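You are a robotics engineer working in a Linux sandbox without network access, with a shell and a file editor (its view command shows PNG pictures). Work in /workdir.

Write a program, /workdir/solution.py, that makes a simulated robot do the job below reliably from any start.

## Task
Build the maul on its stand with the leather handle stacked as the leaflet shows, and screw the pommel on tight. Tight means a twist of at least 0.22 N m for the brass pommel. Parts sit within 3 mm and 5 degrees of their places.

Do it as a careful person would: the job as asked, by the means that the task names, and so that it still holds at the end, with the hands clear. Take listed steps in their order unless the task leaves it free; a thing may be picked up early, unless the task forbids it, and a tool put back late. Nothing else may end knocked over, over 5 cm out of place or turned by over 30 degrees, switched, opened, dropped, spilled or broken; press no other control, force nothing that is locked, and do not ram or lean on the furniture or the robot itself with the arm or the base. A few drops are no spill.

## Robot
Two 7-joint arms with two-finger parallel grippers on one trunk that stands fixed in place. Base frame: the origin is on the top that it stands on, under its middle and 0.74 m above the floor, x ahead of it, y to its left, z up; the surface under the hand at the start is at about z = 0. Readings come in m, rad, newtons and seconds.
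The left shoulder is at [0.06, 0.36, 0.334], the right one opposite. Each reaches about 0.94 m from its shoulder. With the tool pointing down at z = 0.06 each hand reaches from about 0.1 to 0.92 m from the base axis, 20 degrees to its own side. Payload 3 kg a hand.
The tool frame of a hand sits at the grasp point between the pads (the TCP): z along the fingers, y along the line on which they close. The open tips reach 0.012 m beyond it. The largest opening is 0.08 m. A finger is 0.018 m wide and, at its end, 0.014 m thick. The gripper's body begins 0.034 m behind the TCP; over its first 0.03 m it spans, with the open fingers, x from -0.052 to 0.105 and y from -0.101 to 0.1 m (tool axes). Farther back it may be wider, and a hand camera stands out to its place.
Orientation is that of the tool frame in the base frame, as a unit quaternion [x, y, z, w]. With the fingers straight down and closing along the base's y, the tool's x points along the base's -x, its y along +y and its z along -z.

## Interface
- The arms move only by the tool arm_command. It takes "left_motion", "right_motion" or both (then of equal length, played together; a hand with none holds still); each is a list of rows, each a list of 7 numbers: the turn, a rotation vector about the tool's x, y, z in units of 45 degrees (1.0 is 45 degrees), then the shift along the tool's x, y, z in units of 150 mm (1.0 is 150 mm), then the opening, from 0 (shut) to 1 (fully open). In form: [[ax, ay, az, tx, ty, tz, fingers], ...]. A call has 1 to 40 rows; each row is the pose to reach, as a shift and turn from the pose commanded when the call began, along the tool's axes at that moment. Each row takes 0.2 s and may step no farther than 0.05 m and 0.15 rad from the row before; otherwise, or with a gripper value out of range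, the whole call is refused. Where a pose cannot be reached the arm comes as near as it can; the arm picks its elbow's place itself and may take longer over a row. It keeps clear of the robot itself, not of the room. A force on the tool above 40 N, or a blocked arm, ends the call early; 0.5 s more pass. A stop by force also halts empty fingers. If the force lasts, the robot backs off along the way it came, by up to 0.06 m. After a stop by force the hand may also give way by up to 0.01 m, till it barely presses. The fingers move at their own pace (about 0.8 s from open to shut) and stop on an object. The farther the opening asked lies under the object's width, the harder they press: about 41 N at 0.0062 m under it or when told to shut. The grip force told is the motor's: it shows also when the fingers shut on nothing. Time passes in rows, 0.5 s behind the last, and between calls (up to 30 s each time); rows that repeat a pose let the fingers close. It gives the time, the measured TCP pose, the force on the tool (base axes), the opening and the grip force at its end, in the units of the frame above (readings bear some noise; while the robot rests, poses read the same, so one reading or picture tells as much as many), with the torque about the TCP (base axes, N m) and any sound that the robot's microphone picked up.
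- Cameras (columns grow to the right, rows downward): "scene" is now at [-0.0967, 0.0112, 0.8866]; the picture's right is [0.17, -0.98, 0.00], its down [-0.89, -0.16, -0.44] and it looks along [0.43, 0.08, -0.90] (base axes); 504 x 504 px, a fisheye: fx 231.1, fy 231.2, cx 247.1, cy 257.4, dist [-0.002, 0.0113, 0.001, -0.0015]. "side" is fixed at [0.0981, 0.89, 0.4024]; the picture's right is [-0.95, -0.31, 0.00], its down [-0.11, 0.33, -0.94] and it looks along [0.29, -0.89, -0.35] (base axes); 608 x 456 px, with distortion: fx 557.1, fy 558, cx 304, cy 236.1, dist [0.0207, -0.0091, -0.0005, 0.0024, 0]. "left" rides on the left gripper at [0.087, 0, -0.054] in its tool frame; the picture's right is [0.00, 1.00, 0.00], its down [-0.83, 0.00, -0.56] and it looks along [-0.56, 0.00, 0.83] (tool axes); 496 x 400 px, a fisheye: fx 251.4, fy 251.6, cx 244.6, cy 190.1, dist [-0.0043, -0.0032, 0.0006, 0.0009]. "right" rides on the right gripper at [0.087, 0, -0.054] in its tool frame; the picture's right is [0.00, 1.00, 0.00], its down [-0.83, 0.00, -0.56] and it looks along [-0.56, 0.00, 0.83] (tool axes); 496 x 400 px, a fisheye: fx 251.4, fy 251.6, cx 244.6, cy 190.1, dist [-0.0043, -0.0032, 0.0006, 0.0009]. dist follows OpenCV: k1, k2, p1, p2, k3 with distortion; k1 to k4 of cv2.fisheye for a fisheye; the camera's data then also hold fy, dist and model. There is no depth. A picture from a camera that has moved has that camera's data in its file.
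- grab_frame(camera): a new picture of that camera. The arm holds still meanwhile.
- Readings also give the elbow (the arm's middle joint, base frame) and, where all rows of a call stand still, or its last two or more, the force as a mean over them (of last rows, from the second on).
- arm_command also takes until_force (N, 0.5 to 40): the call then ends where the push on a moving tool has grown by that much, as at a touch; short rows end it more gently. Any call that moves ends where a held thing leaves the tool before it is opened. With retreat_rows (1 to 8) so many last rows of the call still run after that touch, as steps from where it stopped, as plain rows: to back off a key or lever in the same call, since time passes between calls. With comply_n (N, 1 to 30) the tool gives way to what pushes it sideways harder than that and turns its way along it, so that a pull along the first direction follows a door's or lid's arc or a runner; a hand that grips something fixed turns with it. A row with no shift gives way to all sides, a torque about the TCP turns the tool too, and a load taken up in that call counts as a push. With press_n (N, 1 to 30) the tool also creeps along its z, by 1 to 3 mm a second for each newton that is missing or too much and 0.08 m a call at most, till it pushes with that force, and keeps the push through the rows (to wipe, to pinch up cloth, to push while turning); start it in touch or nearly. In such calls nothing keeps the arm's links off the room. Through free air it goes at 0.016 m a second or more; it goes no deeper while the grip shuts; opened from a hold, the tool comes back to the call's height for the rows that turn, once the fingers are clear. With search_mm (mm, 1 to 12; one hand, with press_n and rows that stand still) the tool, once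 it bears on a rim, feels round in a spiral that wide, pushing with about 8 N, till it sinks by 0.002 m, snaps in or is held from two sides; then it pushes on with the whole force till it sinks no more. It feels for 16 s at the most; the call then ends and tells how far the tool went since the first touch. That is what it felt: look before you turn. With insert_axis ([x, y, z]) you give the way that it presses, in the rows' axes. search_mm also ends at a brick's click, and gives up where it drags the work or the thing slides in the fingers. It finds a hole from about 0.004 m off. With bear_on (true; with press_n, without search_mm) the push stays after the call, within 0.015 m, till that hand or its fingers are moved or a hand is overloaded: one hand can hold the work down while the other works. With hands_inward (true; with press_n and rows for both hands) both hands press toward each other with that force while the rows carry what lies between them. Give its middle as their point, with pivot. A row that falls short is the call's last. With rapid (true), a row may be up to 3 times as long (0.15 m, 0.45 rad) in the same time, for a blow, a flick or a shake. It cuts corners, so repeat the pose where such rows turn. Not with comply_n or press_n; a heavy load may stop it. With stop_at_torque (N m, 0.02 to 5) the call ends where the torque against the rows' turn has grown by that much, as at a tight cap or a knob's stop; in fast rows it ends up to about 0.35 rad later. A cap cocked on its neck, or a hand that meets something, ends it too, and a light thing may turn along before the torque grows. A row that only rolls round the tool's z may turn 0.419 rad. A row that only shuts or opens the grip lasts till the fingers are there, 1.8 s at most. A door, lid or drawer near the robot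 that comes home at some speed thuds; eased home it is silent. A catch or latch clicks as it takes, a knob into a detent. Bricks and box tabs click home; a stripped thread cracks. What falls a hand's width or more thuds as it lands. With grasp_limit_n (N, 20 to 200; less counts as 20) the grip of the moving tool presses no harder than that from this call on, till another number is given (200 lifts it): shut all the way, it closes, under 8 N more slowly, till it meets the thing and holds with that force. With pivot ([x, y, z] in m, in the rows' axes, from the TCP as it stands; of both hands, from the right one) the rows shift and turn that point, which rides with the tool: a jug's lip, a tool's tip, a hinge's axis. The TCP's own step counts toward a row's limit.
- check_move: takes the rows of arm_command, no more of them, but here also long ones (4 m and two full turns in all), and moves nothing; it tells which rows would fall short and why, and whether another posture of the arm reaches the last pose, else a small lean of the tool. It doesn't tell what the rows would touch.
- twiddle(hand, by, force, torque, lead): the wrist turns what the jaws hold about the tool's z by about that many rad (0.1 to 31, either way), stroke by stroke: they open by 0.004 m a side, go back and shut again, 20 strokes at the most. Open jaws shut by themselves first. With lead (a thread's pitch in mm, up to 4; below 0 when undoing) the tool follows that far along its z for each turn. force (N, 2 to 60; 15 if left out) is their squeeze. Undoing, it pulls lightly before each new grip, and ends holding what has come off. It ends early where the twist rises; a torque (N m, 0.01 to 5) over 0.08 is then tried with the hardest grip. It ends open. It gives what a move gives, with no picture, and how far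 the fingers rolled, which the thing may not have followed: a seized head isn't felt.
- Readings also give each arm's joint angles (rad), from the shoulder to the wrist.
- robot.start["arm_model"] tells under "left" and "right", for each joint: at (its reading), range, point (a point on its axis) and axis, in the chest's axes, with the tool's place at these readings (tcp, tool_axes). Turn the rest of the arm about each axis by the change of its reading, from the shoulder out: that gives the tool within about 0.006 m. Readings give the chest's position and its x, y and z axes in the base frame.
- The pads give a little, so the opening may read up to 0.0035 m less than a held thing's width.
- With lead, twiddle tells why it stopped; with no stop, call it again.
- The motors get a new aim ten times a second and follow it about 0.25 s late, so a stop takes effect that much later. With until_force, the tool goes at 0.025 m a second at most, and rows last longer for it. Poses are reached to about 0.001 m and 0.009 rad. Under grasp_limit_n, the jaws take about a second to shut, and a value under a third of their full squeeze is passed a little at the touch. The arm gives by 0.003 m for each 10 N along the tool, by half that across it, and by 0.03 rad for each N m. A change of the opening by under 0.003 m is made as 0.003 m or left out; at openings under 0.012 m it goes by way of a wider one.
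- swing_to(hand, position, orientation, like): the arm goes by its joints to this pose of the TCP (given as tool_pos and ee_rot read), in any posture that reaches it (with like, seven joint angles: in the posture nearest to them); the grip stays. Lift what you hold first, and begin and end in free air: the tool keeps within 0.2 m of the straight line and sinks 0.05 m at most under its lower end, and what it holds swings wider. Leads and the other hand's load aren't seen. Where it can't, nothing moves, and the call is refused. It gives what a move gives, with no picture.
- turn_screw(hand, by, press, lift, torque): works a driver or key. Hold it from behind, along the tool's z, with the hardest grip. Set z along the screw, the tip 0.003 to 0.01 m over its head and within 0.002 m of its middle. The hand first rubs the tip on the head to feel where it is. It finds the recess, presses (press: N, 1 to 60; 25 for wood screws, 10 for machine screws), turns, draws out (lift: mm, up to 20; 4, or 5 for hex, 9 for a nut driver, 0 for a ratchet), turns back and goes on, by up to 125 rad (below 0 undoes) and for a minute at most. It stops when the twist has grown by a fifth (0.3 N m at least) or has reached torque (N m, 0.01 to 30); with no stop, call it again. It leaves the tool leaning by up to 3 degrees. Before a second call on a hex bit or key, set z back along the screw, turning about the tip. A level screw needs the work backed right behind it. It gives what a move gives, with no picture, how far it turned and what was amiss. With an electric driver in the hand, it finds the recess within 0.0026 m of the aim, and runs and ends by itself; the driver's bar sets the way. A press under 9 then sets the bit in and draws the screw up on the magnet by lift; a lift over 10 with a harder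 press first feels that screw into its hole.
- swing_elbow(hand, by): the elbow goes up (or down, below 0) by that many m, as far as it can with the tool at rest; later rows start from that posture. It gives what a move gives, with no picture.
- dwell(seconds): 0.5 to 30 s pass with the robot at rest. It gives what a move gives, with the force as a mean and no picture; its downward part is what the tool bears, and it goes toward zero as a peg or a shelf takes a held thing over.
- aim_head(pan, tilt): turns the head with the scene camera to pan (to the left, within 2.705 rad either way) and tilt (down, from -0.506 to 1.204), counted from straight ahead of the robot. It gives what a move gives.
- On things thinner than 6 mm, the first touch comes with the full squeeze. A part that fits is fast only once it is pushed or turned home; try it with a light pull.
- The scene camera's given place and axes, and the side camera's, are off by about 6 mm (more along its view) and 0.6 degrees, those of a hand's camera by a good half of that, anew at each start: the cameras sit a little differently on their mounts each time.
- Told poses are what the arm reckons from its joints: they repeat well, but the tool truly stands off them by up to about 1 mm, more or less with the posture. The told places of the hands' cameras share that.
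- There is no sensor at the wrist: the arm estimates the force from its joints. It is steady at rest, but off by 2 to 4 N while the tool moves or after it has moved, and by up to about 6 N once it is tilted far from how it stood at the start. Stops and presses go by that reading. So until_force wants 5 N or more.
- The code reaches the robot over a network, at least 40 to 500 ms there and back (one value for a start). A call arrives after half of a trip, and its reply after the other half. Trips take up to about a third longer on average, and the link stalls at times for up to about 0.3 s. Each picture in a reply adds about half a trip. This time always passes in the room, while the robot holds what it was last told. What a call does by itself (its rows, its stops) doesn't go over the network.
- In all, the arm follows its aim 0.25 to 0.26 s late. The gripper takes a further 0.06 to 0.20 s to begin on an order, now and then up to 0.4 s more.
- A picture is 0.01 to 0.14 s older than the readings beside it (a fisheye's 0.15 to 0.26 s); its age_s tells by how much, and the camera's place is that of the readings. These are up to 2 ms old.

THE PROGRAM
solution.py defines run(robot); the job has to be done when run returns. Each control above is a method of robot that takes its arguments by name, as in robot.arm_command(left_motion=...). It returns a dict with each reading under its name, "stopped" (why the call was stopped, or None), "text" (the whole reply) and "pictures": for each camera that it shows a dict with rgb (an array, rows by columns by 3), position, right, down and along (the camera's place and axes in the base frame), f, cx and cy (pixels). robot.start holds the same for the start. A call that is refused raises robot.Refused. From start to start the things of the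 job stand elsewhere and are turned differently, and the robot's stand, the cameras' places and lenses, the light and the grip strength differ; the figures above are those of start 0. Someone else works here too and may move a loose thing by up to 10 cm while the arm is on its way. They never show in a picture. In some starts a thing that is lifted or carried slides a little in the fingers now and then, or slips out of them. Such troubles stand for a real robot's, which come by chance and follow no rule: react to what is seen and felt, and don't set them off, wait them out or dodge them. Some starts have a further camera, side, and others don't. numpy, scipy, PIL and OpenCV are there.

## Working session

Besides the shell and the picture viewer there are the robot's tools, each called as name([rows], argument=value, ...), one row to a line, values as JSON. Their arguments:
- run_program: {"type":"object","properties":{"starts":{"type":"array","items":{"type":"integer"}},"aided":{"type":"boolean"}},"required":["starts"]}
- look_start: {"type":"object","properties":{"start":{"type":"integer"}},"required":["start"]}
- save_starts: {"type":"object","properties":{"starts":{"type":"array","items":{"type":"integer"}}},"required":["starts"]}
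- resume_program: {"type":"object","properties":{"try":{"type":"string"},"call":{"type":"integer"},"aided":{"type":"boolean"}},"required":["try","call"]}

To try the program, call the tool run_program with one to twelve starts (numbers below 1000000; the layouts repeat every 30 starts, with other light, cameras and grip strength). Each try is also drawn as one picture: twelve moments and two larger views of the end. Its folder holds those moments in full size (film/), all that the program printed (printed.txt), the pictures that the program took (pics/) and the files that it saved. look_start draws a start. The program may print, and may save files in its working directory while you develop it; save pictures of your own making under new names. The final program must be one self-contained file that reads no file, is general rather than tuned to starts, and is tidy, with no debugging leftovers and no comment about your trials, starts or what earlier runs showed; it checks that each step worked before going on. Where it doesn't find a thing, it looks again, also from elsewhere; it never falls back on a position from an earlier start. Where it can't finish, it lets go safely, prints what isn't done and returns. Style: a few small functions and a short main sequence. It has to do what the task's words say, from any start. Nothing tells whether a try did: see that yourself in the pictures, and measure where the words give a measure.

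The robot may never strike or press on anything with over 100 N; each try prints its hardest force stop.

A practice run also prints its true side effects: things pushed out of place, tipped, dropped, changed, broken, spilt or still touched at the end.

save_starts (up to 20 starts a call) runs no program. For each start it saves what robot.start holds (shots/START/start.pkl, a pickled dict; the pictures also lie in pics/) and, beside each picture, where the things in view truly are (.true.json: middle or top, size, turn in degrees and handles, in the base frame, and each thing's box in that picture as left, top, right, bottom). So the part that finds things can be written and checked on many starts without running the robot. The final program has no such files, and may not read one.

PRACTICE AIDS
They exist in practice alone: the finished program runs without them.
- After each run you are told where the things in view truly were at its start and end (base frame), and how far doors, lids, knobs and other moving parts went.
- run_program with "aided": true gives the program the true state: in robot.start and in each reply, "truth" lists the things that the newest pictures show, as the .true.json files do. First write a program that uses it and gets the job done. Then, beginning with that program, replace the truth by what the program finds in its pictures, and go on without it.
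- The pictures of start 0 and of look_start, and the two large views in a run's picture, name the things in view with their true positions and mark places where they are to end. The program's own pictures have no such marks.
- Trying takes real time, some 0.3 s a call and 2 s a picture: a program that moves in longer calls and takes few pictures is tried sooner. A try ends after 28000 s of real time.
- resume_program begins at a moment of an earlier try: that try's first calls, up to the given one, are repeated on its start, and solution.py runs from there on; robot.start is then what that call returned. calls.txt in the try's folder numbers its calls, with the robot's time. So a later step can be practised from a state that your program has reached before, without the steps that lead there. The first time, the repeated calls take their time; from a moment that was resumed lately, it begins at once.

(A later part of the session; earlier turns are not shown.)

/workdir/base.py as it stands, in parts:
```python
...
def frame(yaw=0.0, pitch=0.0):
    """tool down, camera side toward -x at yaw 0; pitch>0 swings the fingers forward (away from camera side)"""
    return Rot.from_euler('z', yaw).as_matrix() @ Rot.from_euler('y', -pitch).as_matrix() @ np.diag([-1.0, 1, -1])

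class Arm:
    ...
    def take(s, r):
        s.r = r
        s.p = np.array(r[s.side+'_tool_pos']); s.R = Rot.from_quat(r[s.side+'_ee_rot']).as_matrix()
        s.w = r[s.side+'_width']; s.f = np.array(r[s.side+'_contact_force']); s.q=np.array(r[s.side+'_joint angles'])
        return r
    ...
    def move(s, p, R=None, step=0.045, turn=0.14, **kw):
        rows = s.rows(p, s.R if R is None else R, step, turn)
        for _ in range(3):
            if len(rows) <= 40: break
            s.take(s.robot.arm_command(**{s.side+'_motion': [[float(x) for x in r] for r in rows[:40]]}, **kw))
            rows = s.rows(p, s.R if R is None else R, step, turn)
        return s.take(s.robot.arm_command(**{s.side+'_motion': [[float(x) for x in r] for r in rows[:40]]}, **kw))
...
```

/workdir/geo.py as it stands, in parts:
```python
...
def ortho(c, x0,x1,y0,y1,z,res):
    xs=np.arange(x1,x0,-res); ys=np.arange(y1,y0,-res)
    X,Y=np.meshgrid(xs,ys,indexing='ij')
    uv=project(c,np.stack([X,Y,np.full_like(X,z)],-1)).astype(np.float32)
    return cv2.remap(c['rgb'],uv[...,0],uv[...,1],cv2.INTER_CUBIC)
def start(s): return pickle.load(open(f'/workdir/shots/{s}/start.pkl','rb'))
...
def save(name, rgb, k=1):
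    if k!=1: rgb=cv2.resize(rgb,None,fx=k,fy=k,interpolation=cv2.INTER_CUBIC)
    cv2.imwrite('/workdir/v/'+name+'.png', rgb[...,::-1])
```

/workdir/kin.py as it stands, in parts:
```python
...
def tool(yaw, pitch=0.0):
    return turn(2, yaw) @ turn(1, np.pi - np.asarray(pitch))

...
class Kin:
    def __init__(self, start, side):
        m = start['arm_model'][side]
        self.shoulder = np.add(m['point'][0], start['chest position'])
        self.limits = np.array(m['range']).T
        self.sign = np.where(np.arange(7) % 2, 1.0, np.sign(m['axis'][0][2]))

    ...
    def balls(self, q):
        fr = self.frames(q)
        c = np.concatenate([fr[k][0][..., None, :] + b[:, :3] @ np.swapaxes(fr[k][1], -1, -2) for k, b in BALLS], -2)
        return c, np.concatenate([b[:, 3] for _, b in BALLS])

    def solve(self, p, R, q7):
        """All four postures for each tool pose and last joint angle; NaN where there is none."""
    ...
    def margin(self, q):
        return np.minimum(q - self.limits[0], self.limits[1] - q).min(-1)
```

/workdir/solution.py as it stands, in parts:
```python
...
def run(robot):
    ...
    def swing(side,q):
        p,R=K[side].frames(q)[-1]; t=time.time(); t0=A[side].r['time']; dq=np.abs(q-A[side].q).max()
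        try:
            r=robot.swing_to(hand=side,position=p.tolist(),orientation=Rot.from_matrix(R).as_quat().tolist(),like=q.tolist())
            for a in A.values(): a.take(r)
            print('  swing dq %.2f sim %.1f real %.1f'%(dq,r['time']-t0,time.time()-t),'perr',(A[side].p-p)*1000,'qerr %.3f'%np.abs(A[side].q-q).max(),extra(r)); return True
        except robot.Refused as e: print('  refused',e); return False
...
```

```bash
cd /workdir; cat > /tmp/t.py <<'E'
import sys,time; sys.path.insert(0,'/workdir')
from kin import *; from geo import *
np.set_printoptions(precision=2,suppress=True,linewidth=200)
d=start(0); K={s:Kin(d,s) for s in('left','right')}
def clear(k,q):
    c,r=k.balls(q)
    g=[c[...,1]+0.55-r, 0.75-c[...,1]-r]
    for kk in K.values():
        e=c-kk.shoulder; h=np.hypot(e[...,0],e[...,1]); dist=np.hypot(h,np.maximum(e[...,2],0))-r-np.where(c[...,2]-r<0.14,0.08,0.068)
        if kk is k: dist[...,:11]=1
        g.append(dist)
    g.append(np.hypot(c[...,0]+0.04,c[...,1])-r-0.05)
    s=np.linalg.norm(c[...,:6,None,:]-c[...,None,11:,:],axis=-1)-r[:6,None]-r[11:]
    return np.minimum(np.min(g,(0,-1)),s.min((-1,-2)))
Y,Q=np.meshgrid(np.radians(np.arange(0,360,10)),np.linspace(-3.6,2.05,60),indexing='ij')
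ys=np.arange(0.54,0.29,-0.03)
for side in K:
  for pit in (0,-20,-30,-42):
    print(side,pit,' y=',ys)
    for x in (0.29,0.26,0.23,0.205):
        o=[]
        for y in ys:
            k=K[side];R=tool(Y,np.radians(pit)); p=np.array([x,y,0.025])
            q=k.solve(p,R,Q).reshape(-1,7); q2=k.solve(p+[0,0,0.04],R,Q).reshape(-1,7)
            ok=(k.margin(q)>0.04)&(k.margin(q2)>0.04)&(np.abs(q[:,4])<2.0)&(q[:,3]>0.55)
            o.append(int(1000*np.minimum(clear(k,q[ok]),clear(k,q2[ok])).max()) if ok.any() else -99)
        print('%.3f'%x,' '.join('%4d'%v for v in o))
E
time python3 /tmp/t.py
```

```text
left 0  y= [0.54 0.51 0.48 0.45 0.42 0.39 0.36 0.33 0.3 ]
0.290   69   86   96   83   74   68   66   68   74
0.260   55   82   69   54   43  -99  -99  -99   43
0.230   49   63   43  -99  -99  -99  -99  -99  -99
0.205   52   43  -99  -99  -99  -99  -99  -99  -99
left -20  y= [0.54 0.51 0.48 0.45 0.42 0.39 0.36 0.33 0.3 ]
0.290  121  118   97  100   77   67   66   66   78
0.260  104   92   69   59   50   41   38   42   49
0.230   69   58   50   29    3  -99  -99  -99   -5
0.205   57   51   10   -7  -10  -17  -99  -24  -15
left -30  y= [0.54 0.51 0.48 0.45 0.42 0.39 0.36 0.33 0.3 ]
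0.290  128  138  125  113  100   96   96   93  100
0.260  114  114  100   80   73   63   61   63   77
0.230  102   88   71   54   46   33   30   39   47
0.205   97   72   53   39   11  -34  -99  -34   11
left -42  y= [0.54 0.51 0.48 0.45 0.42 0.39 0.36 0.33 0.3 ]
0.290  134  141  138  127  119  112  109  112  119
0.260  121  128  113  100   89   82   80   82   89
0.230  110  107   90   73   60   52   50   52   60
0.205  102   90   68   53   40   31   29   31   39
right 0  y= [0.54 0.51 0.48 0.45 0.42 0.39 0.36 0.33 0.3 ]
0.290  -99  -99  -99  -99  -99   55   74   79   86
0.260  -99  -99  -99  -99  -99   36   61   67   74
0.230  -99  -99  -99  -99  -22   18   35   37   45
0.205  -99  -99  -99  -99  -28    2   12   16   24
right -20  y= [0.54 0.51 0.48 0.45 0.42 0.39 0.36 0.33 0.3 ]
0.290  -99  -99  -99   55   80   85   86   88   89
0.260  -99  -99  -99   30   69   61   57   61   69
0.230  -99  -99  -39    5   39   32   29   32   39
0.205  -99  -99  -33   -9   18    9    8   13   21
right -30  y= [0.54 0.51 0.48 0.45 0.42 0.39 0.36 0.33 0.3 ]
0.290  -99  -99   23   79   91   89   89   89   92
0.260  -99  -99   19   51   79   70   66   69   79
0.230  -99  -99    4   34   49   41   39   41   49
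0.205  -99  -99   -8    9   26   18   18   21   29
right -42  y= [0.54 0.51 0.48 0.45 0.42 0.39 0.36 0.33 0.3 ]
0.290  -99  -99   57   88   89   91   91   94   93
0.260  -99  -99   50   72   89   81   80   82   87
0.230  -99  -26   33   42   59   52   50   52   60
0.205  -99  -28    9   32   38   29   28   31   39
real	0m2.842s
user	0m2.699s
sys	0m0.232s
```

```bash
cd /workdir
mkdir -p src; cat > src/a_head.py <<'E'
"""Build the maul on its stand as the leaflet shows, and screw the pommel on tight."""
from dataclasses import dataclass, field, replace

import cv2
import numpy as np
from scipy.optimize import least_squares
from scipy.sparse.csgraph import dijkstra
from scipy.spatial.transform import Rotation

UP = np.array([0.0, 0.0, 1.0])
RANDOM = np.random.default_rng(0)


class Trouble(Exception):
    """A step did not work out."""


def turn(axis, angle):
    """Rotation matrices about x, y or z (0, 1, 2)."""
    c, s = np.cos(angle), np.sin(angle)
    i, j = (axis + 1) % 3, (axis + 2) % 3
    R = np.zeros(np.shape(angle) + (3, 3))
    R[..., axis, axis], R[..., i, i], R[..., j, j], R[..., j, i], R[..., i, j] = 1, c, c, s, -s
    return R


def tool(yaw, lean=0.0):
    """Fingers down, the camera looking toward yaw; lean swings the fingers back under the camera."""
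    return turn(2, yaw) @ turn(1, np.pi + np.asarray(lean))


def wrap(angle, period=2 * np.pi):
    return (angle + period / 2) % period - period / 2


def norm(v):
    return np.linalg.norm(v, axis=-1)


def unit(v):
    return v / (norm(v)[..., None] + 1e-12)


def apply(R, v):
    return np.einsum('...ij,...j->...i', R, v)


def balls(a, b, count, radius):
    """A row of balls (x, y, z, radius) from a to b."""
    return np.c_[np.linspace(a, b, count), np.full(count, radius)]
E
cat > src/c_arm.py <<'E'


# ---------------------------------------------------------------- arms

UPPER, FORE, ELBOW, WRIST, HAND = 0.316, 0.384, 0.0825, 0.088, 0.207
LINKS = [(0, balls((0, -.07, 0), (0, .07, 0), 3, .062)),
         (1, balls((0, 0, .08), (0, 0, .24), 3, .065)),
         (3, np.r_[balls((0, -.055, 0), (0, .055, 0), 2, .06), balls((-ELBOW, 0, .07), (-ELBOW, 0, .17), 3, .06)]),
         (4, np.r_[balls((0, .07, -.15), (0, .075, 0), 4, .045), balls((0, 0, 0), (0, .03, 0), 2, .055)])]
GRIPPER = np.r_[balls((0, 0, -.24), (0, 0, -.125), 4, .05),
                balls((0, -.075, -.075), (0, .075, -.075), 5, .033),
                balls((0, -.085, -.052), (0, .085, -.052), 9, .02),
                [[.087, 0, -.056, .02], [.055, 0, -.07, .012], [-.04, 0, -.049, .016]]]
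EASY = np.array([0.0, -0.1, 0.0, 2.1, 0.0, 1.1, 0.0])


def fingers(opening):
    """The two fingers as balls in the tool frame."""
    one = np.array([[-.004, .007, .005, .007], [.004, .007, .005, .007], [0, .011, -.007, .01], [0, .016, -.022, .012]])
    one[:, 1] += opening / 2
    return np.r_[one, one * (1, -1, 1, 1)]


def placed(shape, p, R):
    """Balls given in the frame (p, R), in the base frame."""
    centres = p[..., None, :] + shape[:, :3] @ np.swapaxes(R, -1, -2)
    return np.concatenate([centres, np.broadcast_to(shape[:, 3:], centres.shape[:-1] + (1,))], -1)


def post_gap(body, posts):
    """Least distance from balls to upright cylinders (x, y, radius, top)."""
    posts = np.reshape(posts, (-1, 4))
    side = norm(body[..., None, :2] - posts[:, :2]) - posts[:, 2]
    over = body[..., None, 2] - posts[:, 3]
    gap = np.hypot(side.clip(0), over.clip(0)) + np.maximum(side, over).clip(None, 0) - body[..., None, 3]
    return gap.min((-1, -2), initial=1.0)


def ball_gap(a, b):
    return (norm(a[..., :, None, :3] - b[..., None, :, :3]) - a[..., :, None, 3] - b[..., None, :, 3]).min((-1, -2))


@dataclass
class Room:
    """The bench's edges (walls behind and to the right, a shelf to the left) and the leaflet's foot."""
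    far: float
    right: float
    left: float
    leaflet: np.ndarray
    leaflet_yaw: float

    def gap(self, body):
        x, y, z, r = np.moveaxis(body, -1, 0)
        deep, wide, _ = np.moveaxis((body[..., :3] - self.leaflet) @ turn(2, self.leaflet_yaw), -1, 0)
        sheet = np.maximum(0.43 * z - 0.9 * deep, z - 0.285)
        sheet = np.hypot(sheet.clip(0), (abs(wide) - 0.215).clip(0))
        return (np.minimum.reduce([self.far - x, y - self.right, self.left + 0.08 - y, sheet]) - r).min(-1)


class Arm:
    """One arm: its readings, its kinematics and its moves."""

    def __init__(self, shop, side):
        model = shop.readings['arm_model'][side]
        self.shop, self.side = shop, side
        self.shoulder = np.add(model['point'][0], shop.readings['chest position'])
        self.limits = np.array(model['range']).T
        self.sign = np.where(np.arange(7) % 2, 1.0, np.sign(model['axis'][0][2]))
        self.opening, self.load, self.mount = 0.08, np.zeros((0, 4)), np.zeros(6)
        self.home = np.array([self.shoulder[0] + 0.37, 0.9 * self.shoulder[1], 0.42])
        postures = self.postures(self.home, tool(0.0, 0.3)).reshape(-1, 7)
        self.rest = postures[np.nanargmin(norm(postures - EASY))]

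    p = property(lambda self: np.array(self.read('tool_pos')))
    R = property(lambda self: Rotation.from_quat(self.read('ee_rot')).as_matrix())
    q = property(lambda self: np.array(self.read('joint angles')))
    other = property(lambda self: self.shop.left if self.side == 'right' else self.shop.right)

    def read(self, name):
        return self.shop.readings[f'{self.side}_{name}']

    def frames(self, q):
        """Place and axes of each link; the last is the tool."""
        steps = [(0, 0, 0), (0, 0, 0), (0, 0, UPPER), (ELBOW, 0, 0), (-ELBOW, 0, FORE), (0, 0, 0), (-WRIST, 0, HAND)]
        p, R, out = self.shoulder, np.eye(3), []
        for k, step in enumerate(steps):
            p, R = p + R @ np.array(step, float), R @ turn(1 if k % 2 else 2, q[..., k] * self.sign[k])
            out.append((np.broadcast_to(p, R.shape[:-1]), R))
        return out

    def body(self, q, hand=None):
        frames = self.frames(q)
        hand = np.r_[fingers(self.opening), self.load] if hand is None else hand
        shapes = LINKS + [(6, np.r_[GRIPPER, hand])]
        return np.concatenate([placed(shape, *frames[k]) for k, shape in shapes], -2)

    def postures(self, p, R):
        """Joint angles for each tool pose, over a sweep of the last joint; NaN where there are none."""
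        u7 = np.linspace(*self.limits[:, 6], 48) * self.sign[6]
        R6 = R[..., None, :, :] @ turn(2, -u7)
        v = apply(np.swapaxes(R6, -1, -2), (p - self.shoulder)[..., None, :]) - (-WRIST, 0, HAND)
        a, b = np.hypot(UPPER, ELBOW), np.hypot(FORE, ELBOW)
        with np.errstate(invalid='ignore'):
            u4 = np.arccos((norm(v) ** 2 - a * a - b * b) / (2 * a * b)) + np.arcsin(ELBOW / a) + np.arcsin(ELBOW / b)
            v4 = turn(1, -u4) @ np.array([ELBOW, 0, UPPER]) + (-ELBOW, 0, FORE)
            bend = np.arccos(v4[..., 2] / np.hypot(v[..., 0], v[..., 2]))
        out = []
        for wrist in (1, -1):
            u6 = wrap(wrist * bend - np.arctan2(v[..., 0], v[..., 2]) - 1.3) + 1.3
            w = apply(turn(1, u6), v)
            u5 = wrap(np.arctan2(0, v4[..., 0]) - np.arctan2(w[..., 1], w[..., 0]))
            M = R6 @ turn(1, -u6) @ turn(2, -u5) @ turn(1, -u4)
            for s in (1, -1):
                u1, u3 = np.arctan2(s * M[..., 1, 2], s * M[..., 0, 2]), np.arctan2(s * M[..., 2, 1], -s * M[..., 2, 0])
                u2 = s * np.arccos(M[..., 2, 2].clip(-1, 1))
                out.append(np.stack([u1, u2, u3, u4, u5, u6, u7 + 0 * u1], -1) * self.sign)
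        q = np.concatenate(out, -2)
        q[~((self.slack(q) > 0.04) & (abs(q[..., 4]) < 2.2) & (q[..., 3] > 0.55))] = np.nan
        return q

    def slack(self, q):
        return np.minimum(q - self.limits[0], self.limits[1] - q).min(-1)

    def clearance(self, q, posts, other, hand=None):
        """Room to spare (m) from the furniture, the robot itself and the given things."""
        body = self.body(q, hand)
        trunk = [(*arm.shoulder[:2], r, top) for arm in (self, self.other) for r, top in ((.08, .14), (.068, .34))]
        return np.minimum.reduce([
            self.shop.room.gap(body[..., 3:, :]) - 0.012,
            (body[..., 2] - body[..., 3]).min(-1),
            post_gap(body[..., 6:, :], trunk + [(-.04, 0, .05, 1.0)]) - 0.015,
            ball_gap(body[..., :6, :], body[..., 11:, :]) - 0.015,
            ball_gap(body[..., 3:, :], self.other.body(other)) - 0.02,
            post_gap(body[..., 6:, :], posts) - 0.004])

    def choose(self, p, R, shifts=(), posts=None, hand=None, cost=0.0):
        """Rank tool poses by how well the arm holds them, also when shifted: (cost, index, posture)."""
        posts = self.shop.posts() if posts is None else posts
        q = np.array([self.postures(p + shift, R) for shift in [0.0, *shifts]])
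        index, sweep = np.nonzero(~np.isnan(q).any((0, -1)))
        q = q[:, index, sweep]
        cost = (np.broadcast_to(cost, len(R))[index] + (q[0] - EASY) ** 2 @ (.1, .1, .25, .05, .25, .1, .06)
                + 6 * (0.3 - self.slack(q).min(0)).clip(0) + 0.1 * abs(q[0] - self.q).max(-1)
                + 10 * (abs(q - q[0]).max((0, -1)) - 0.5).clip(0))
        ranked, order = [], np.argsort(cost)
        for batch in np.array_split(order, len(order) // 150 + 1):
            if len(batch) == 0 or len(ranked) > 20 and cost[batch[0]] > sorted(c for c, _, _ in ranked)[10]:
                break
            spare = self.clearance(q[:, batch], posts, self.other.rest, hand).min(0)
            ranked += [(cost[k] + 60 * max(0.02 - s, 0), index[k], q[0, k]) for k, s in zip(batch, spare) if s > 0]
        return sorted(ranked, key=lambda choice: choice[0])

    def passable(self, a, b, posts):
        """Whether the straight swing between two postures is clear and stays near the tool's line."""
        path = np.linspace(a, b, int(abs(a - b).max() / 0.03) + 3)
        tcp = self.frames(path)[-1][0]
        if norm(tcp - np.linspace(tcp[0], tcp[-1], len(tcp))).max() > 0.15:
            return False
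        spare = self.clearance(path, posts, self.other.q)
        away = np.minimum(norm(tcp - tcp[0]), norm(tcp - tcp[-1]))
        wanted = np.minimum(min(spare[0], spare[-1], 0.003) - 0.002 + 0.15 * away, 0.006 + 0.05 * away.clip(0, 0.1))
        return (spare >= wanted).all() and tcp[:, 2].min() > min(tcp[0, 2], tcp[-1, 2]) - 0.03

    def route(self, goal):
        """Postures to swing through to the goal, by a lazily checked road map."""
        start, posts = self.q, self.shop.posts()
        if self.passable(start, goal, posts):
            return [goal]
        mix = RANDOM.random((400, 2))
        nodes = start + mix[:, :1] * (goal - start)
        nodes += mix[:, 1:] ** 2 * (self.rest - nodes) + RANDOM.normal(0, 0.25, nodes.shape) * RANDOM.random((400, 1))
        nodes = nodes[self.slack(nodes) > 0.05]
        nodes = np.r_[[start, goal], nodes[self.clearance(nodes, posts, self.other.q) > 0.015][:120]]
        length, clear = norm(nodes[:, None] - nodes) + 0.5, set()
        for _ in range(300):
            before = dijkstra(length, indices=1, return_predecessors=True)[1]
            path = [0]
            while before[path[-1]] >= 0:
                path.append(before[path[-1]])
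            if path[-1] != 1:
                break
            for a, b in zip(path, path[1:]):
                if (a, b) not in clear and not self.passable(nodes[a], nodes[b], posts):
                    length[a, b] = length[b, a] = 0
                    break
                clear.add((a, b))
            else:
                return nodes[path[1:]]
        raise Trouble(f'no free way for the {self.side} arm')

    def swing(self, goal):
        if abs(self.q - goal).max() < 0.02:
            return
        for q in self.route(goal):
            p, R = self.frames(q)[-1]
            self.shop.call('swing_to', hand=self.side, position=p.tolist(), like=q.tolist(),
                           orientation=Rotation.from_matrix(R).as_quat().tolist())
            if abs(self.q - q).max() > 0.3:
                raise Trouble(f'the {self.side} arm stopped on its way')

    def take_up(self, choices):
        """Swing to the first of the ranked choices that can be reached; gives its index."""
        self.other.swing(self.other.rest)
        for _, index, q in choices[:1] + choices[3:30:9]:
            try:
                self.swing(q)
                return index
            except Trouble as trouble:
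                print(trouble)
        raise Trouble(f'the {self.side} arm cannot get there')

    def go(self, p, R, shifts=()):
        """Bring the tool to the best of the given poses."""
        R = np.reshape(R, (-1, 3, 3))
        return self.take_up(self.choose(np.broadcast_to(p, (len(R), 3)), R, shifts))

    def move(self, p=None, R=None, step=0.025, opening=None, **options):
        """Straight to a pose nearby; gives False if the call was stopped on the way."""
        self.opening = self.opening if opening is None else opening
        shift = np.zeros(3) if p is None else self.R.T @ (p - self.p)
        spin = np.zeros(3) if R is None else Rotation.from_matrix(self.R.T @ R).as_rotvec()
        count = int(np.clip(np.ceil(max(norm(shift) / step, norm(spin) / 0.12)), 1, 39))
        parts = [*np.arange(1, count + 1) / count, 1.0]
        rows = [np.r_[k * spin / (np.pi / 4), k * shift / 0.15, self.opening / 0.08].tolist() for k in parts]
        return not self.shop.call('arm_command', **{f'{self.side}_motion': rows}, **options)['stopped']

    def grip(self, opening, **options):
        """Open or shut the fingers; gives the opening they come to."""
        self.opening = opening
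        self.shop.call('arm_command', **{f'{self.side}_motion': [[0.0] * 6 + [opening / 0.08]]}, **options)
        return self.read('width')
E
cat > /tmp/t.py <<'E'
import sys,time; sys.path.insert(0,'/workdir')
exec(open('/workdir/src/a_head.py').read()+open('/workdir/src/c_arm.py').read())
import geo
np.set_printoptions(precision=2,suppress=True,linewidth=200)
class Shop:
    def __init__(s,d):
        s.readings=dict(d); s.room=Room(0.745,-0.55,0.65,np.array([0.5,0.03,0]),0.0); s.left=Arm(s,'left'); s.right=Arm(s,'right')
    def posts(s): return [(0.35,0.01,0.006,0.225),(0.35,0.01,0.078,0.025)]
S=Shop(geo.start(0))
print(S.left.rest,S.right.rest)
for a in (S.left,S.right): S.readings[a.side+'_joint angles']=a.rest
Y,L=np.meshgrid(np.radians(np.arange(0,360,15)),np.radians([0,15,30,42])); Y=Y.ravel(); L=L.ravel(); R=tool(Y,L)
for x,y in ((0.25,0.35),(0.205,0.42),(0.21,0.5),(0.4,0.3),(0.16,-0.16),(0.165,-0.25),(0.11,-0.22),(0.206,-0.38),(0.26,-0.13),(0.33,-0.39),(0.03,-0.2),(0.36,0.06+0.08)):
    for a in (S.left,S.right):
        t=time.time(); c=a.choose(np.tile([x,y,0.075],(len(R),1)),R,[-0.05*UP],hand=fingers(0.05),cost=1.5*L**2); t1=time.time()-t
        if not c: print(x,y,a.side,'none',round(t1,2)); continue
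        cost,i,q=c[0]; S.readings[a.side+'_joint angles']=q
        c2=a.choose(np.tile([0.35,0.01,0.26],(24,1)),tool(Y[:24],L[i]),[-0.06*UP],posts=[]); t=time.time()
        try: n=len(a.route(c2[0][2]))
        except Trouble: n=-1
        print(x,y,a.side,'%.2f'%cost,np.degrees([Y[i],L[i]]),q,'t %.2f'%t1,'route',n,'%.2f'%(time.time()-t),np.degrees(Y[c2[0][1]]).round())
        S.readings[a.side+'_joint angles']=a.rest
E
python3 /tmp/t.py
```

```text
[-0.17 -0.4   0.22  2.21  0.09  1.63  0.01] [-0.17 -0.4   0.22  2.21  0.09  1.63  0.01]
0.25 0.35 left 2.20 [ 0. 42.] [ 0.08  0.06 -0.05  2.87  0.03  0.95  0.01] t 0.04 route 2 0.07 330.0
0.25 0.35 right 1.22 [30. 15.] [ 0.98  1.12  0.51  1.05 -0.29  1.25  0.86] t 0.07 route 2 0.09 315.0
0.205 0.42 left 3.64 [15. 42.] [ 1.05 -0.76 -1.75  2.9  -0.88  1.28  0.62] t 0.04 route 2 0.04 330.0
0.205 0.42 right 1.98 [345.  30.] [1.04 1.29 0.52 0.82 0.02 1.13 1.47] t 0.09 route 3 0.62 45.0
0.21 0.5 left 1.98 [45. 42.] [-0.76  0.08 -0.    2.82  0.02  0.97  0.01] t 0.03 route 2 0.08 315.0
0.21 0.5 right none 0.02
0.4 0.3 left 0.75 [ 0. 15.] [-0.05  0.12  0.2   2.72  0.03  0.57  0.13] t 0.03 route 1 0.00 15.0
0.4 0.3 right 0.81 [60.  0.] [ 0.98  0.94  0.16  1.31 -0.16  0.91  0.13] t 0.05 route 2 0.15 30.0
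0.16 -0.16 left 0.76 [270.   0.] [ 1.05  0.43  0.3   2.28 -0.28  0.47  0.01] t 0.06 route 1 0.00 300.0
0.16 -0.16 right 1.72 [60. 42.] [ 0.29  0.17  0.75  2.76 -0.11  0.99  0.13] t 0.03 route 2 0.07 45.0
0.165 -0.25 left 1.46 [ 0. 30.] [1.   0.7  0.32 1.81 0.39 0.86 0.98] t 0.13 route 2 0.05 330.0
0.165 -0.25 right 3.84 [30. 42.] [-0.71 -0.6   1.7   2.93  0.82  1.2  -0.48] t 0.03 route 1 0.00 15.0
0.11 -0.22 left 1.90 [15. 42.] [0.75 0.68 0.61 2.06 0.64 0.64 0.98] t 0.16 route 2 0.07 330.0
0.11 -0.22 right 4.25 [105.  42.] [ 0.19 -0.74  1.76  2.99  0.73  1.06 -0.85] t 0.03 route -1 0.28 45.0
0.206 -0.38 left 1.78 [195.   0.] [ 1.13  1.02  0.36  1.22 -0.37  0.97 -1.33] t 0.09 route 1 0.00 300.0
0.206 -0.38 right 3.97 [330.  42.] [ 1.52  0.91 -1.41  2.92  1.05  1.46 -0.6 ] t 0.03 route 2 0.33 30.0
0.26 -0.13 left 0.83 [300.  15.] [ 0.84  0.51  0.34  2.08 -0.18  0.84  0.25] t 0.08 route 2 0.05 15.0
0.26 -0.13 right 1.09 [30. 30.] [0.72 0.14 0.07 2.67 0.17 0.84 0.13] t 0.03 route 2 0.10 45.0
0.33 -0.39 left 1.01 [300.   0.] [ 1.12  1.23  0.23  0.77 -0.24  1.16  0.25] t 0.03 route 3 0.85 300.0
0.33 -0.39 right 1.25 [345.  30.] [ 0.3   0.09 -0.42  2.76  0.14  0.82  0.01] t 0.04 route 2 0.06 45.0
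0.03 -0.2 left 2.39 [60. 15.] [ 0.9   0.57  0.6   2.27 -0.71  0.23 -3.16] t 0.20 route -1 0.38 165.0
0.03 -0.2 right 3.74 [75. 42.] [-0.18  0.66  1.38  2.94 -0.65  1.06  0.74] t 0.03 route 2 0.29 45.0
0.36 0.14 left 0.77 [315.  15.] [ 0.24  0.18  0.38  2.63 -0.19  0.61  0.01] t 0.05 route 2 0.05 15.0
0.36 0.14 right 0.82 [45. 15.] [ 0.88  0.61  0.15  1.87 -0.04  0.92  0.25] t 0.07 route 1 0.00 315.0
```

```bash
cd /workdir; cat > src/b_view.py <<'E'


# ---------------------------------------------------------------- pictures

class View:
    """A fisheye picture, its camera's place corrected by a shift and turn in the camera's own axes."""

    def __init__(self, picture, mount=np.zeros(6)):
        self.picture = picture
        axes = Rotation.from_matrix(np.array([picture['right'], picture['down'], picture['along']]).T).as_matrix()
        self.p = picture['position'] + axes @ mount[:3]
        self.R = axes @ Rotation.from_rotvec(mount[3:]).as_matrix()
        self.rgb = picture['rgb'].astype(np.float32)
        self.blurred = {}

    def project(self, points):
        c, d = self.picture, (points - self.p) @ self.R
        radius = np.hypot(d[..., 0], d[..., 1]) + 1e-12
        angle = np.arctan2(radius, d[..., 2])
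        scale = angle * np.polyval([*c['dist'][::-1], 1], angle.clip(0, 1.4) ** 2) / radius
        return d[..., :2] * scale[..., None] * (c['f'], c['fy']) + (c['cx'], c['cy'])

    def shows(self, points):
        """Whether points fall in the picture, clear of its dark corners and of the gripper's body."""
        u, v = np.moveaxis(self.project(points), -1, 0)
        inside = np.hypot(u - self.picture['cx'], v - self.picture['cy']) < 0.97 * self.picture['f']
        return inside & (abs(u - self.rgb.shape[1] / 2) < self.rgb.shape[1] / 2 - 3) & (v > 3) & (v < 0.85 * len(self.rgb))

    def sample(self, pixels, blur=0.6):
        """Colours at pixels, with a finer grid than the picture's."""
        if blur not in self.blurred:
            self.blurred[blur] = cv2.GaussianBlur(cv2.resize(self.rgb, None, fx=3, fy=3, interpolation=cv2.INTER_CUBIC), None, 3 * blur)
        flat = (3 * pixels + 1).astype(np.float32).reshape(-1, 2)
        grid = np.resize(flat, (len(flat) // 512 + 1, 512, 2))
        found = cv2.remap(self.blurred[blur], grid, None, cv2.INTER_LINEAR, borderMode=cv2.BORDER_REPLICATE)
        return found.reshape(-1, 3)[:len(flat)].reshape(*pixels.shape[:-1], 3)

    def colours(self, points, blur=0.6):
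        return self.sample(self.project(points), blur)


def plane(xs, ys, z):
    """A level grid of points, x along its rows."""
    return np.stack([*np.meshgrid(xs, ys, indexing='ij'), np.full((len(xs), len(ys)), z)], -1)
E
cat > src/d_room.py <<'E'


def green(rgb):
    """The bench's mat."""
    log = np.log(rgb + 4)
    return (log[..., 1] - log[..., 0] > 0.12) & (log[..., 1] - 0.5 * (log[..., 0] + log[..., 2]) > 0.11)


def find_room(view):
    """The bench's edges and the leaflet's foot, from the head's picture."""
    grid = plane(np.arange(0.0, 0.95, 0.004), np.arange(-0.95, 0.95, 0.004), 0.0)
    rgb = view.colours(grid, 0.8)
    mat = cv2.morphologyEx(green(rgb).astype(np.uint8), cv2.MORPH_OPEN, np.ones((5, 5)))
    xs, ys = grid[mat.sum(1) > 30, 0, 0], grid[0, mat.sum(0) > 20, 1]
    if len(xs) < 100 or len(ys) < 200:
        raise Trouble('the bench is not in view')
    shade = np.log(rgb + 4) - np.log(np.median(rgb[mat > 0], 0) + 4)
    paper = ((shade[..., 2] > 0.35) & (mat == 0)).astype(np.float32)
    best = (-1.0,)
    for yaw in np.radians(np.arange(-24, 25, 2)):
        spun = (grid - (0.5, 0, 0)) @ turn(2, -yaw) + (0.5, 0, 0)
        cells = ((spun - grid[0, 0]) / 0.004)[..., 1::-1].astype(np.float32)
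        strip = cv2.blur(cv2.remap(paper, cells, None, cv2.INTER_LINEAR), (105, 3))
        foot = (np.roll(strip, -2, 0) - np.roll(strip, 2, 0)) * (abs(grid[..., 0] - 0.5) < 0.16) * (abs(grid[..., 1]) < 0.4)
        best = max(best, (foot.max(), yaw, *spun.reshape(-1, 3)[foot.argmax()]))
    return Room(xs.max(), ys.min(), ys.max(), np.array(best[2:]), best[1])
E
cat > dev.py <<'E'
import glob,time,sys,os,pickle,json
for _f in sorted(glob.glob('/workdir/src/[a-y]_*.py')): exec(compile(open(_f).read(),_f,'exec'))
import geo
np.set_printoptions(precision=4,suppress=True,linewidth=200)
E
cat > /tmp/t.py <<'E'
import sys; sys.path.insert(0,'/workdir')
from dev import *
ims=[]
for s in range(30):
    c=geo.start(s)['pictures']['scene']; r=find_room(View(c))
    im=geo.ortho(c,-0.15,0.9,-0.8,0.95,0,0.006).copy()
    P=lambda x,y,z=0:(int((0.95-y)/0.006),int((0.9-x)/0.006))
    cv2.rectangle(im,P(r.far,r.left),P(-0.04,r.right),(255,255,0),1)
    d=turn(2,r.leaflet_yaw)[:,1]*0.21
    cv2.line(im,P(*(r.leaflet+d)),P(*(r.leaflet-d)),(255,0,255),1)
    cv2.putText(im,'%d %.2f %.2f %.2f'%(s,r.far,r.right,r.left),(5,14),0,0.5,(255,0,0),1); ims.append(im)
geo.save('m',np.vstack([np.hstack(ims[i*6:i*6+6]) for i in range(5)]))
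E
time python3 /tmp/t.py
```

```text
Traceback (most recent call last):
  File "/tmp/t.py", line 5, in <module>
    c=geo.start(s)['pictures']['scene']; r=find_room(View(c))
                                           ~~~~~~~~~^^^^^^^^^
  File "/workdir/src/d_room.py", line 16, in find_room
    raise Trouble('the bench is not in view')
dev.Trouble: the bench is not in view

real	0m1.109s
user	0m1.192s
sys	0m0.146s
```

View /workdir/v/m.png

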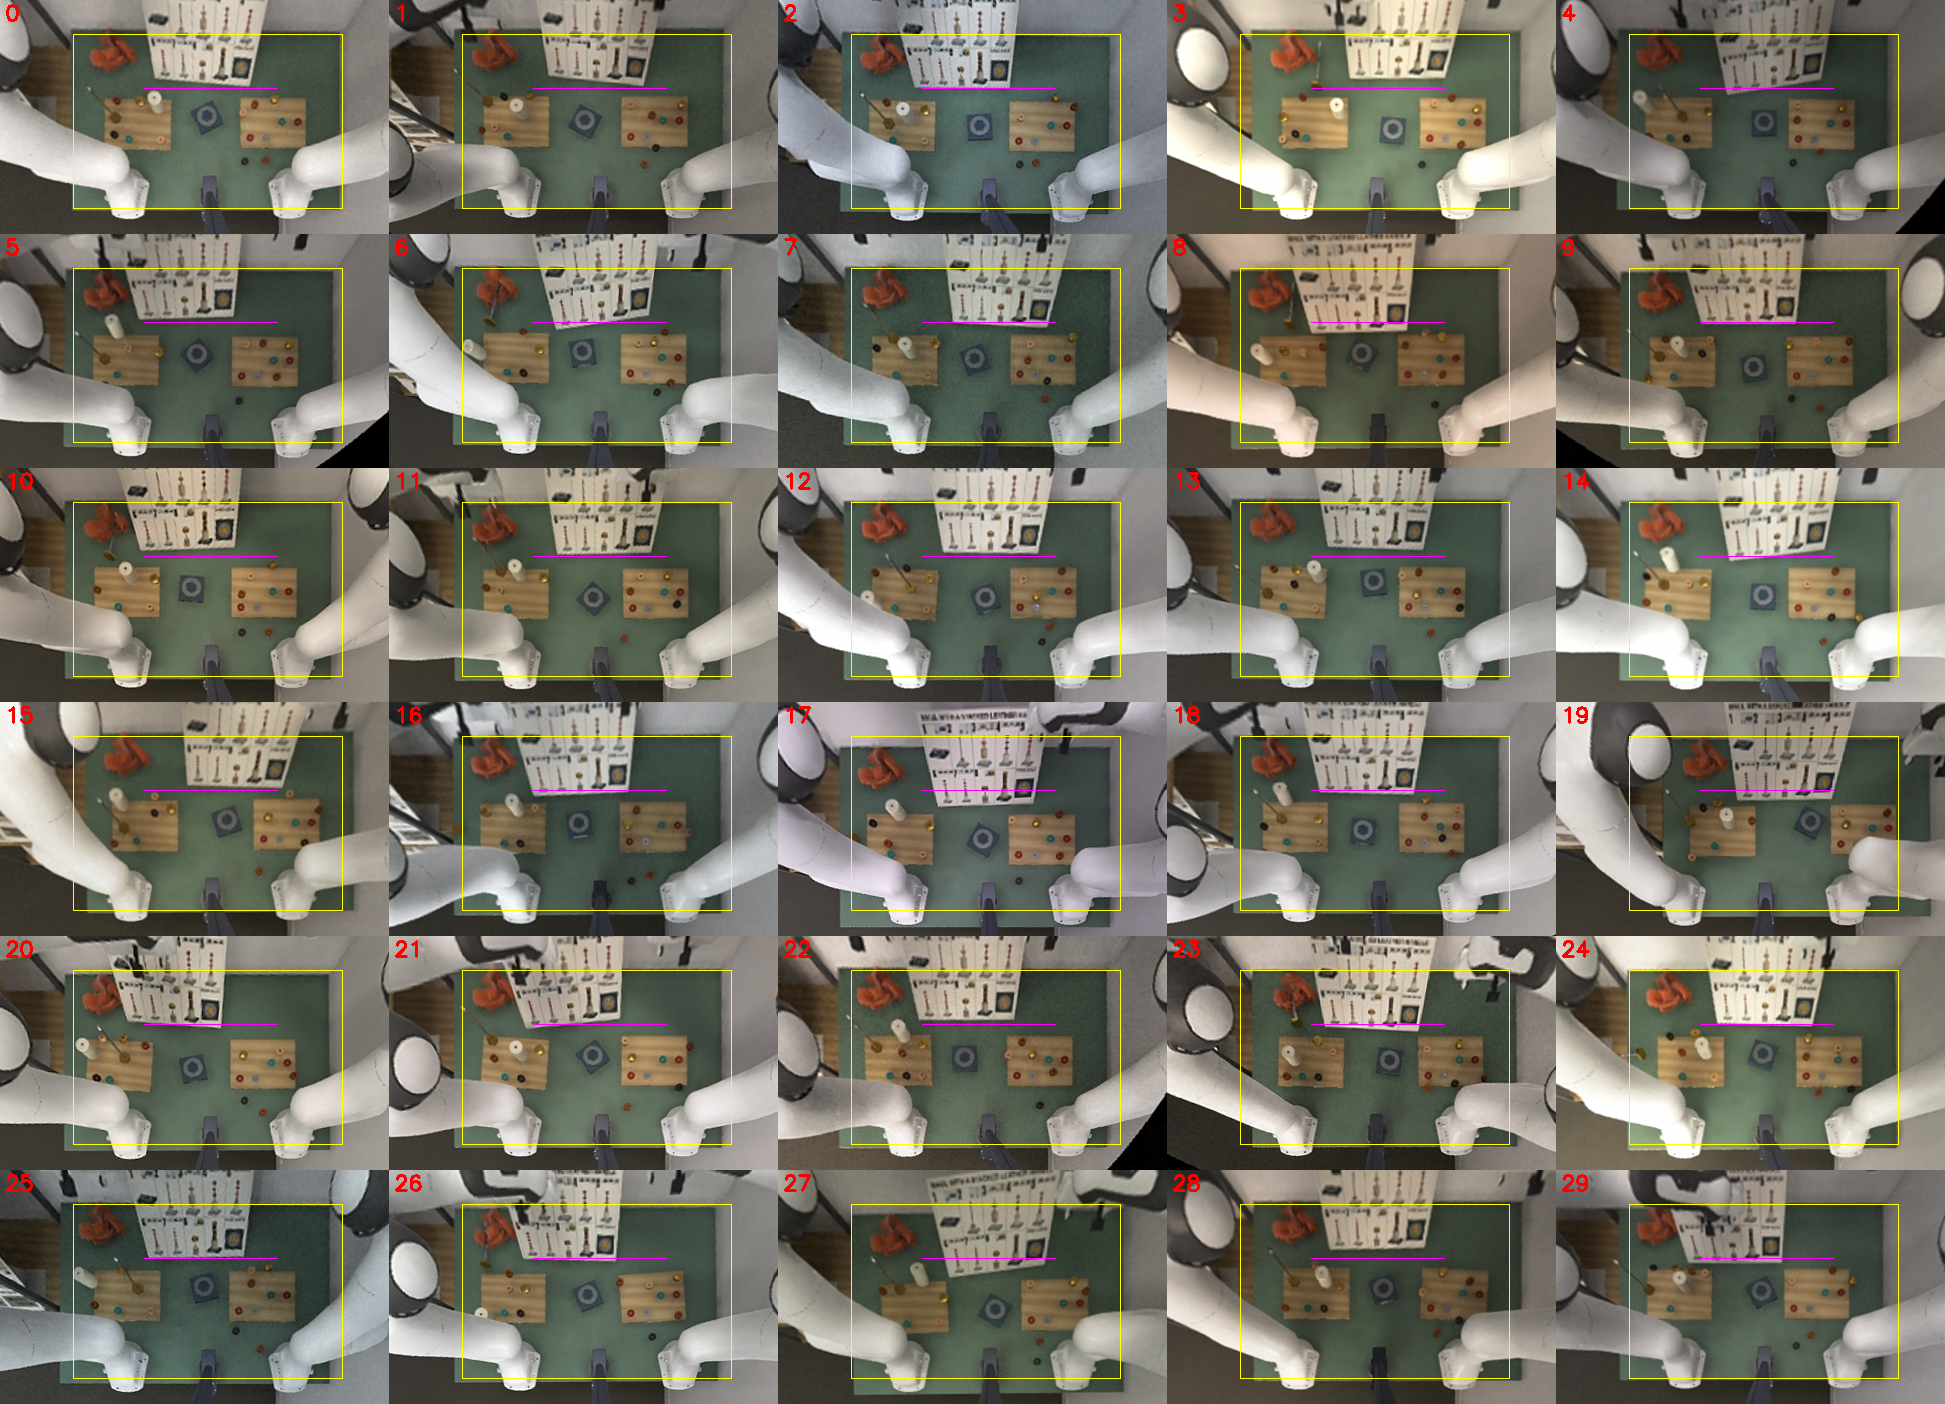

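```bash
cd /workdir; cat > src/d_room.py <<'E'


def hue(rgb):
    """Red over green and blue over green, in logs: the same in light and shade."""
    log = np.log(rgb.clip(0) + 4)
    return log[..., ::2] - log[..., 1:2]


def mat_colour(rgb):
    """The colour of the bench's green mat among the given colours."""
    rgb = rgb.reshape(-1, 3)
    greenness = -hue(rgb).max(-1) - 0.5 * hue(rgb).sum(-1)
    return np.median(rgb[greenness > np.percentile(greenness, 92) - 0.12], 0)


def find_room(view):
    """The bench's edges and the leaflet's foot, from the head's picture."""
    grid = plane(np.arange(0.0, 0.95, 0.004), np.arange(-0.95, 0.95, 0.004), 0.0)
    rgb = view.colours(grid, 0.8)
    green = mat_colour(rgb[:175, 100:-100])
    tint = hue(rgb) - hue(green)
    mat = cv2.morphologyEx((norm(tint) < 0.13).astype(np.uint8), cv2.MORPH_OPEN, np.ones((5, 5)))
    xs, ys = grid[mat.sum(1) > 30, 0, 0], grid[0, mat.sum(0) > 20, 1]
    if len(xs) < 100 or len(ys) < 200:
        raise Trouble('the bench is not in view')
    paper = ((rgb[..., 2] > 1.3 * green[2]) & (tint[..., 0] > 0.13) & (tint[..., 1] > -0.12)).astype(np.float32) - mat
    best = (-1.0,)
    for yaw in np.radians(np.arange(-24, 25, 2)):
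        spun = (grid - (0.5, 0, 0)) @ turn(2, -yaw) + (0.5, 0, 0)
        cells = ((spun - grid[0, 0]) / 0.004)[..., 1::-1].astype(np.float32)
        strip = cv2.blur(cv2.remap(paper, cells, None, cv2.INTER_LINEAR), (105, 3))
        foot = (np.roll(strip, -2, 0) - np.roll(strip, 2, 0)) * (abs(grid[..., 0] - 0.5) < 0.16) * (abs(grid[..., 1]) < 0.4)
        best = max(best, (foot.max(), yaw, *spun.reshape(-1, 3)[foot.argmax()]))
    return Room(xs.max(), ys.min(), ys.max(), np.array(best[2:]), best[1])
E
rm v/m.png; time python3 /tmp/t.py
```

```text
real	0m3.655s
user	0m3.776s
sys	0m0.389s
```

View /workdir/v/m.png

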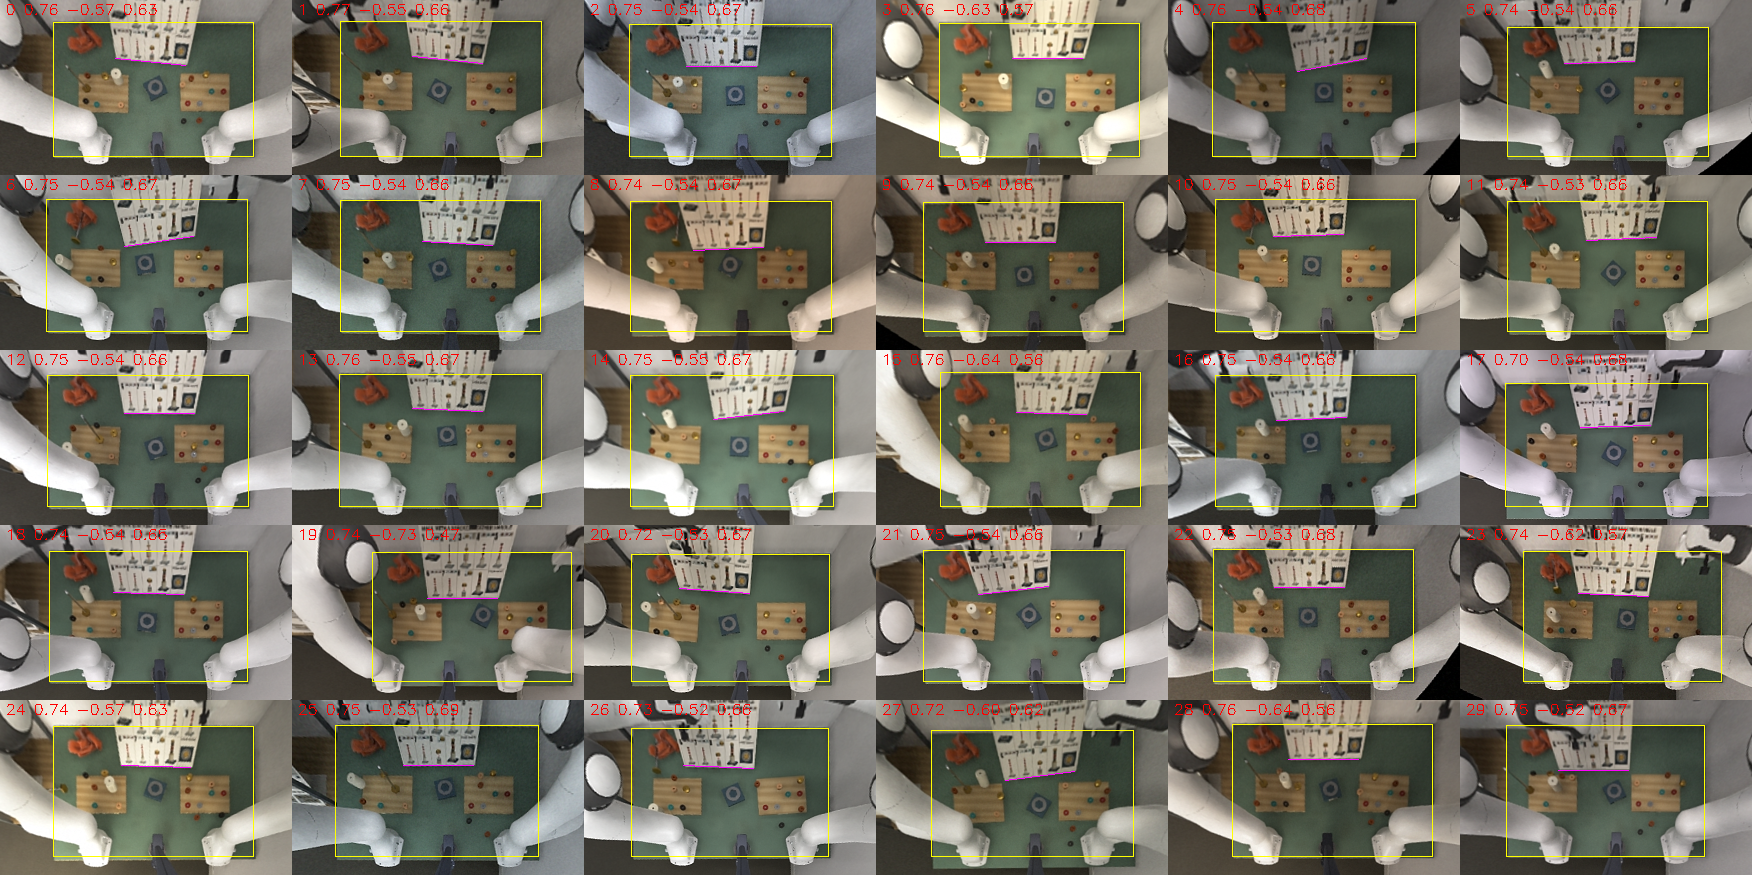

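```bash
cd /workdir; cat >> src/c_arm.py <<'E'

    def look(self):
        return View(self.shop.robot.grab_frame(camera=self.side)['pictures'][self.side], self.mount)

    def look_at(self, point, distance, yaws=YAWS, leans=(0.25, 0.45, 0.65)):
        """Bring the camera to that distance from a point, and take a picture."""
        R = tool(*np.meshgrid(yaws, leans)).reshape(-1, 3, 3)
        self.take_up(self.choose(point - R @ (CAMERA + distance * SIGHT), R))
        return self.look()
E
python3 - <<'E'
s=open('/workdir/src/c_arm.py').read()
s=s.replace("EASY = np","CAMERA, SIGHT = np.array([0.087, 0, -0.054]), np.array([-0.42, 0, 0.907])\nYAWS = np.radians(np.arange(-180, 180, 15))\nEASY = np")
open('/workdir/src/c_arm.py','w').write(s)
E
cat > rec.py <<'E'
import time,sys,os,pickle
import numpy as np
class Rec:
    """dev wrapper: limits calls and real time, logs calls, stores pictures with readings and truth"""
    def __init__(s, robot, calls=600, seconds=900):
        s._r, s._n, s._t0, s._t = robot, calls, time.time(), time.time()+seconds
        s.start, s.Refused, s.last, s._k = robot.start, robot.Refused, dict(robot.start), 0
        s.things=robot.start.get('truth',[])
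        s._log=open('log.txt','w'); os.makedirs('rec',exist_ok=True)
    def note(s,*a): print(*a,file=s._log,flush=True)
    def __getattr__(s, name):
        def f(**kw):
            s._n -= 1; s._k+=1
            if s._n < 0 or time.time() > s._t: raise SystemExit('guard')
            fr=sys._getframe(1); names=[]
            while fr and fr.f_code.co_name!='run': names.append(fr.f_code.co_name); fr=fr.f_back
            tag='<'.join(n for n in names if n not in('call','<listcomp>','<lambda>','<genexpr>'))
            t=time.time()
            try: r=getattr(s._r, name)(**kw)
            except s.Refused as e:
                s.note(s._k,name,tag,'REFUSED',e); s._k-=1; raise
            s.last.update({k:v for k,v in r.items() if k!='pictures'})
            if 'truth' in r: s.things=r['truth']
            side=kw.get('hand') or kw.get('camera') or ('left' if 'left_motion' in kw else 'right')
            if name=='grab_frame':
                pickle.dump(dict(pic=r['pictures'][side],tag=tag,side=side,read={k:v for k,v in s.last.items() if k not in('pictures','text')}),open('rec/%03d.pkl'%s._k,'wb'))
                s.note(s._k,'PIC',side,tag)
            else:
                ex=[l for l in r['text'].split('\n') if not l.startswith(('left_','right_','chest','head pan','time:','left joints','right joints'))]
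                g=lambda k:r.get(side+'_'+k)
                s.note(s._k,'t=%s'%r.get('time'),'real %.0f'%(time.time()-s._t0),name,side,tag,g('tool_pos'),'w',g('width'),'F',g('contact_force'),{k:v for k,v in kw.items() if 'motion' not in k and k not in('hand','position','like','orientation')} or '',' | '.join(ex)[:400])
            return r
        return f
E
cat > solution.py <<'E'
import sys; sys.path.insert(0,'/workdir')
from dev import *
from rec import Rec
class Shop:
    def __init__(s,robot):
        s.robot=robot; s.readings=dict(robot.start); s.room=find_room(View(robot.start['pictures']['scene'])); s.left=Arm(s,'left'); s.right=Arm(s,'right'); s.extra=[(0.35,0.4,0.25,0.22)]
    def posts(s): return s.extra
    def call(s,name,**kw):
        try: r=getattr(s.robot,name)(**kw)
        except s.robot.Refused as e: raise Trouble(str(e))
        s.readings.update(r); return r
def run(robot):
    robot=Rec(robot,70,120); S=Shop(robot); room=S.room; L,R=S.left,S.right
    th={(t['name'],tuple(t['centre'])):t for t in robot.things}
    st=[t for t in robot.things if 'stand' in t['name']][0]; c=np.array([*st['centre'][:2],0.025])
    for a in (L,R): a.move(np.r_[a.p[:2],0.38],step=0.045)
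    for a,pts in ((L,[(0.5,room.left-0.22),(0.3,room.left-0.13),(0.3,room.left-0.42)]),(R,[(0.33,room.right+0.22),(0.17,-0.14),(0.33,room.right+0.48)])):
        for x,y in pts:
            try: a.look_at(np.array([x,y,0.0]),0.39)
            except Trouble as e: print(e)
    rod=[t for t in robot.start['truth'] if 'rod' in t['name']]
    S.extra=[(*t['centre'][:2],0.03,t['foot_top_z'][1]) for t in robot.start['truth']]
    for a,sg in ((R,1),(L,-1)):
        for yaw,lean in ((1.5,0.0),(0.5,0.75),(-0.7,0.0),(0.3,-0.15)):
            try: a.look_at(c,0.18,sg*(yaw+np.array([-0.25,0,0.25])),[lean])
            except Trouble as e: print(e)
    robot.grab_frame(camera='left')
E
```

```text
(no output)
```

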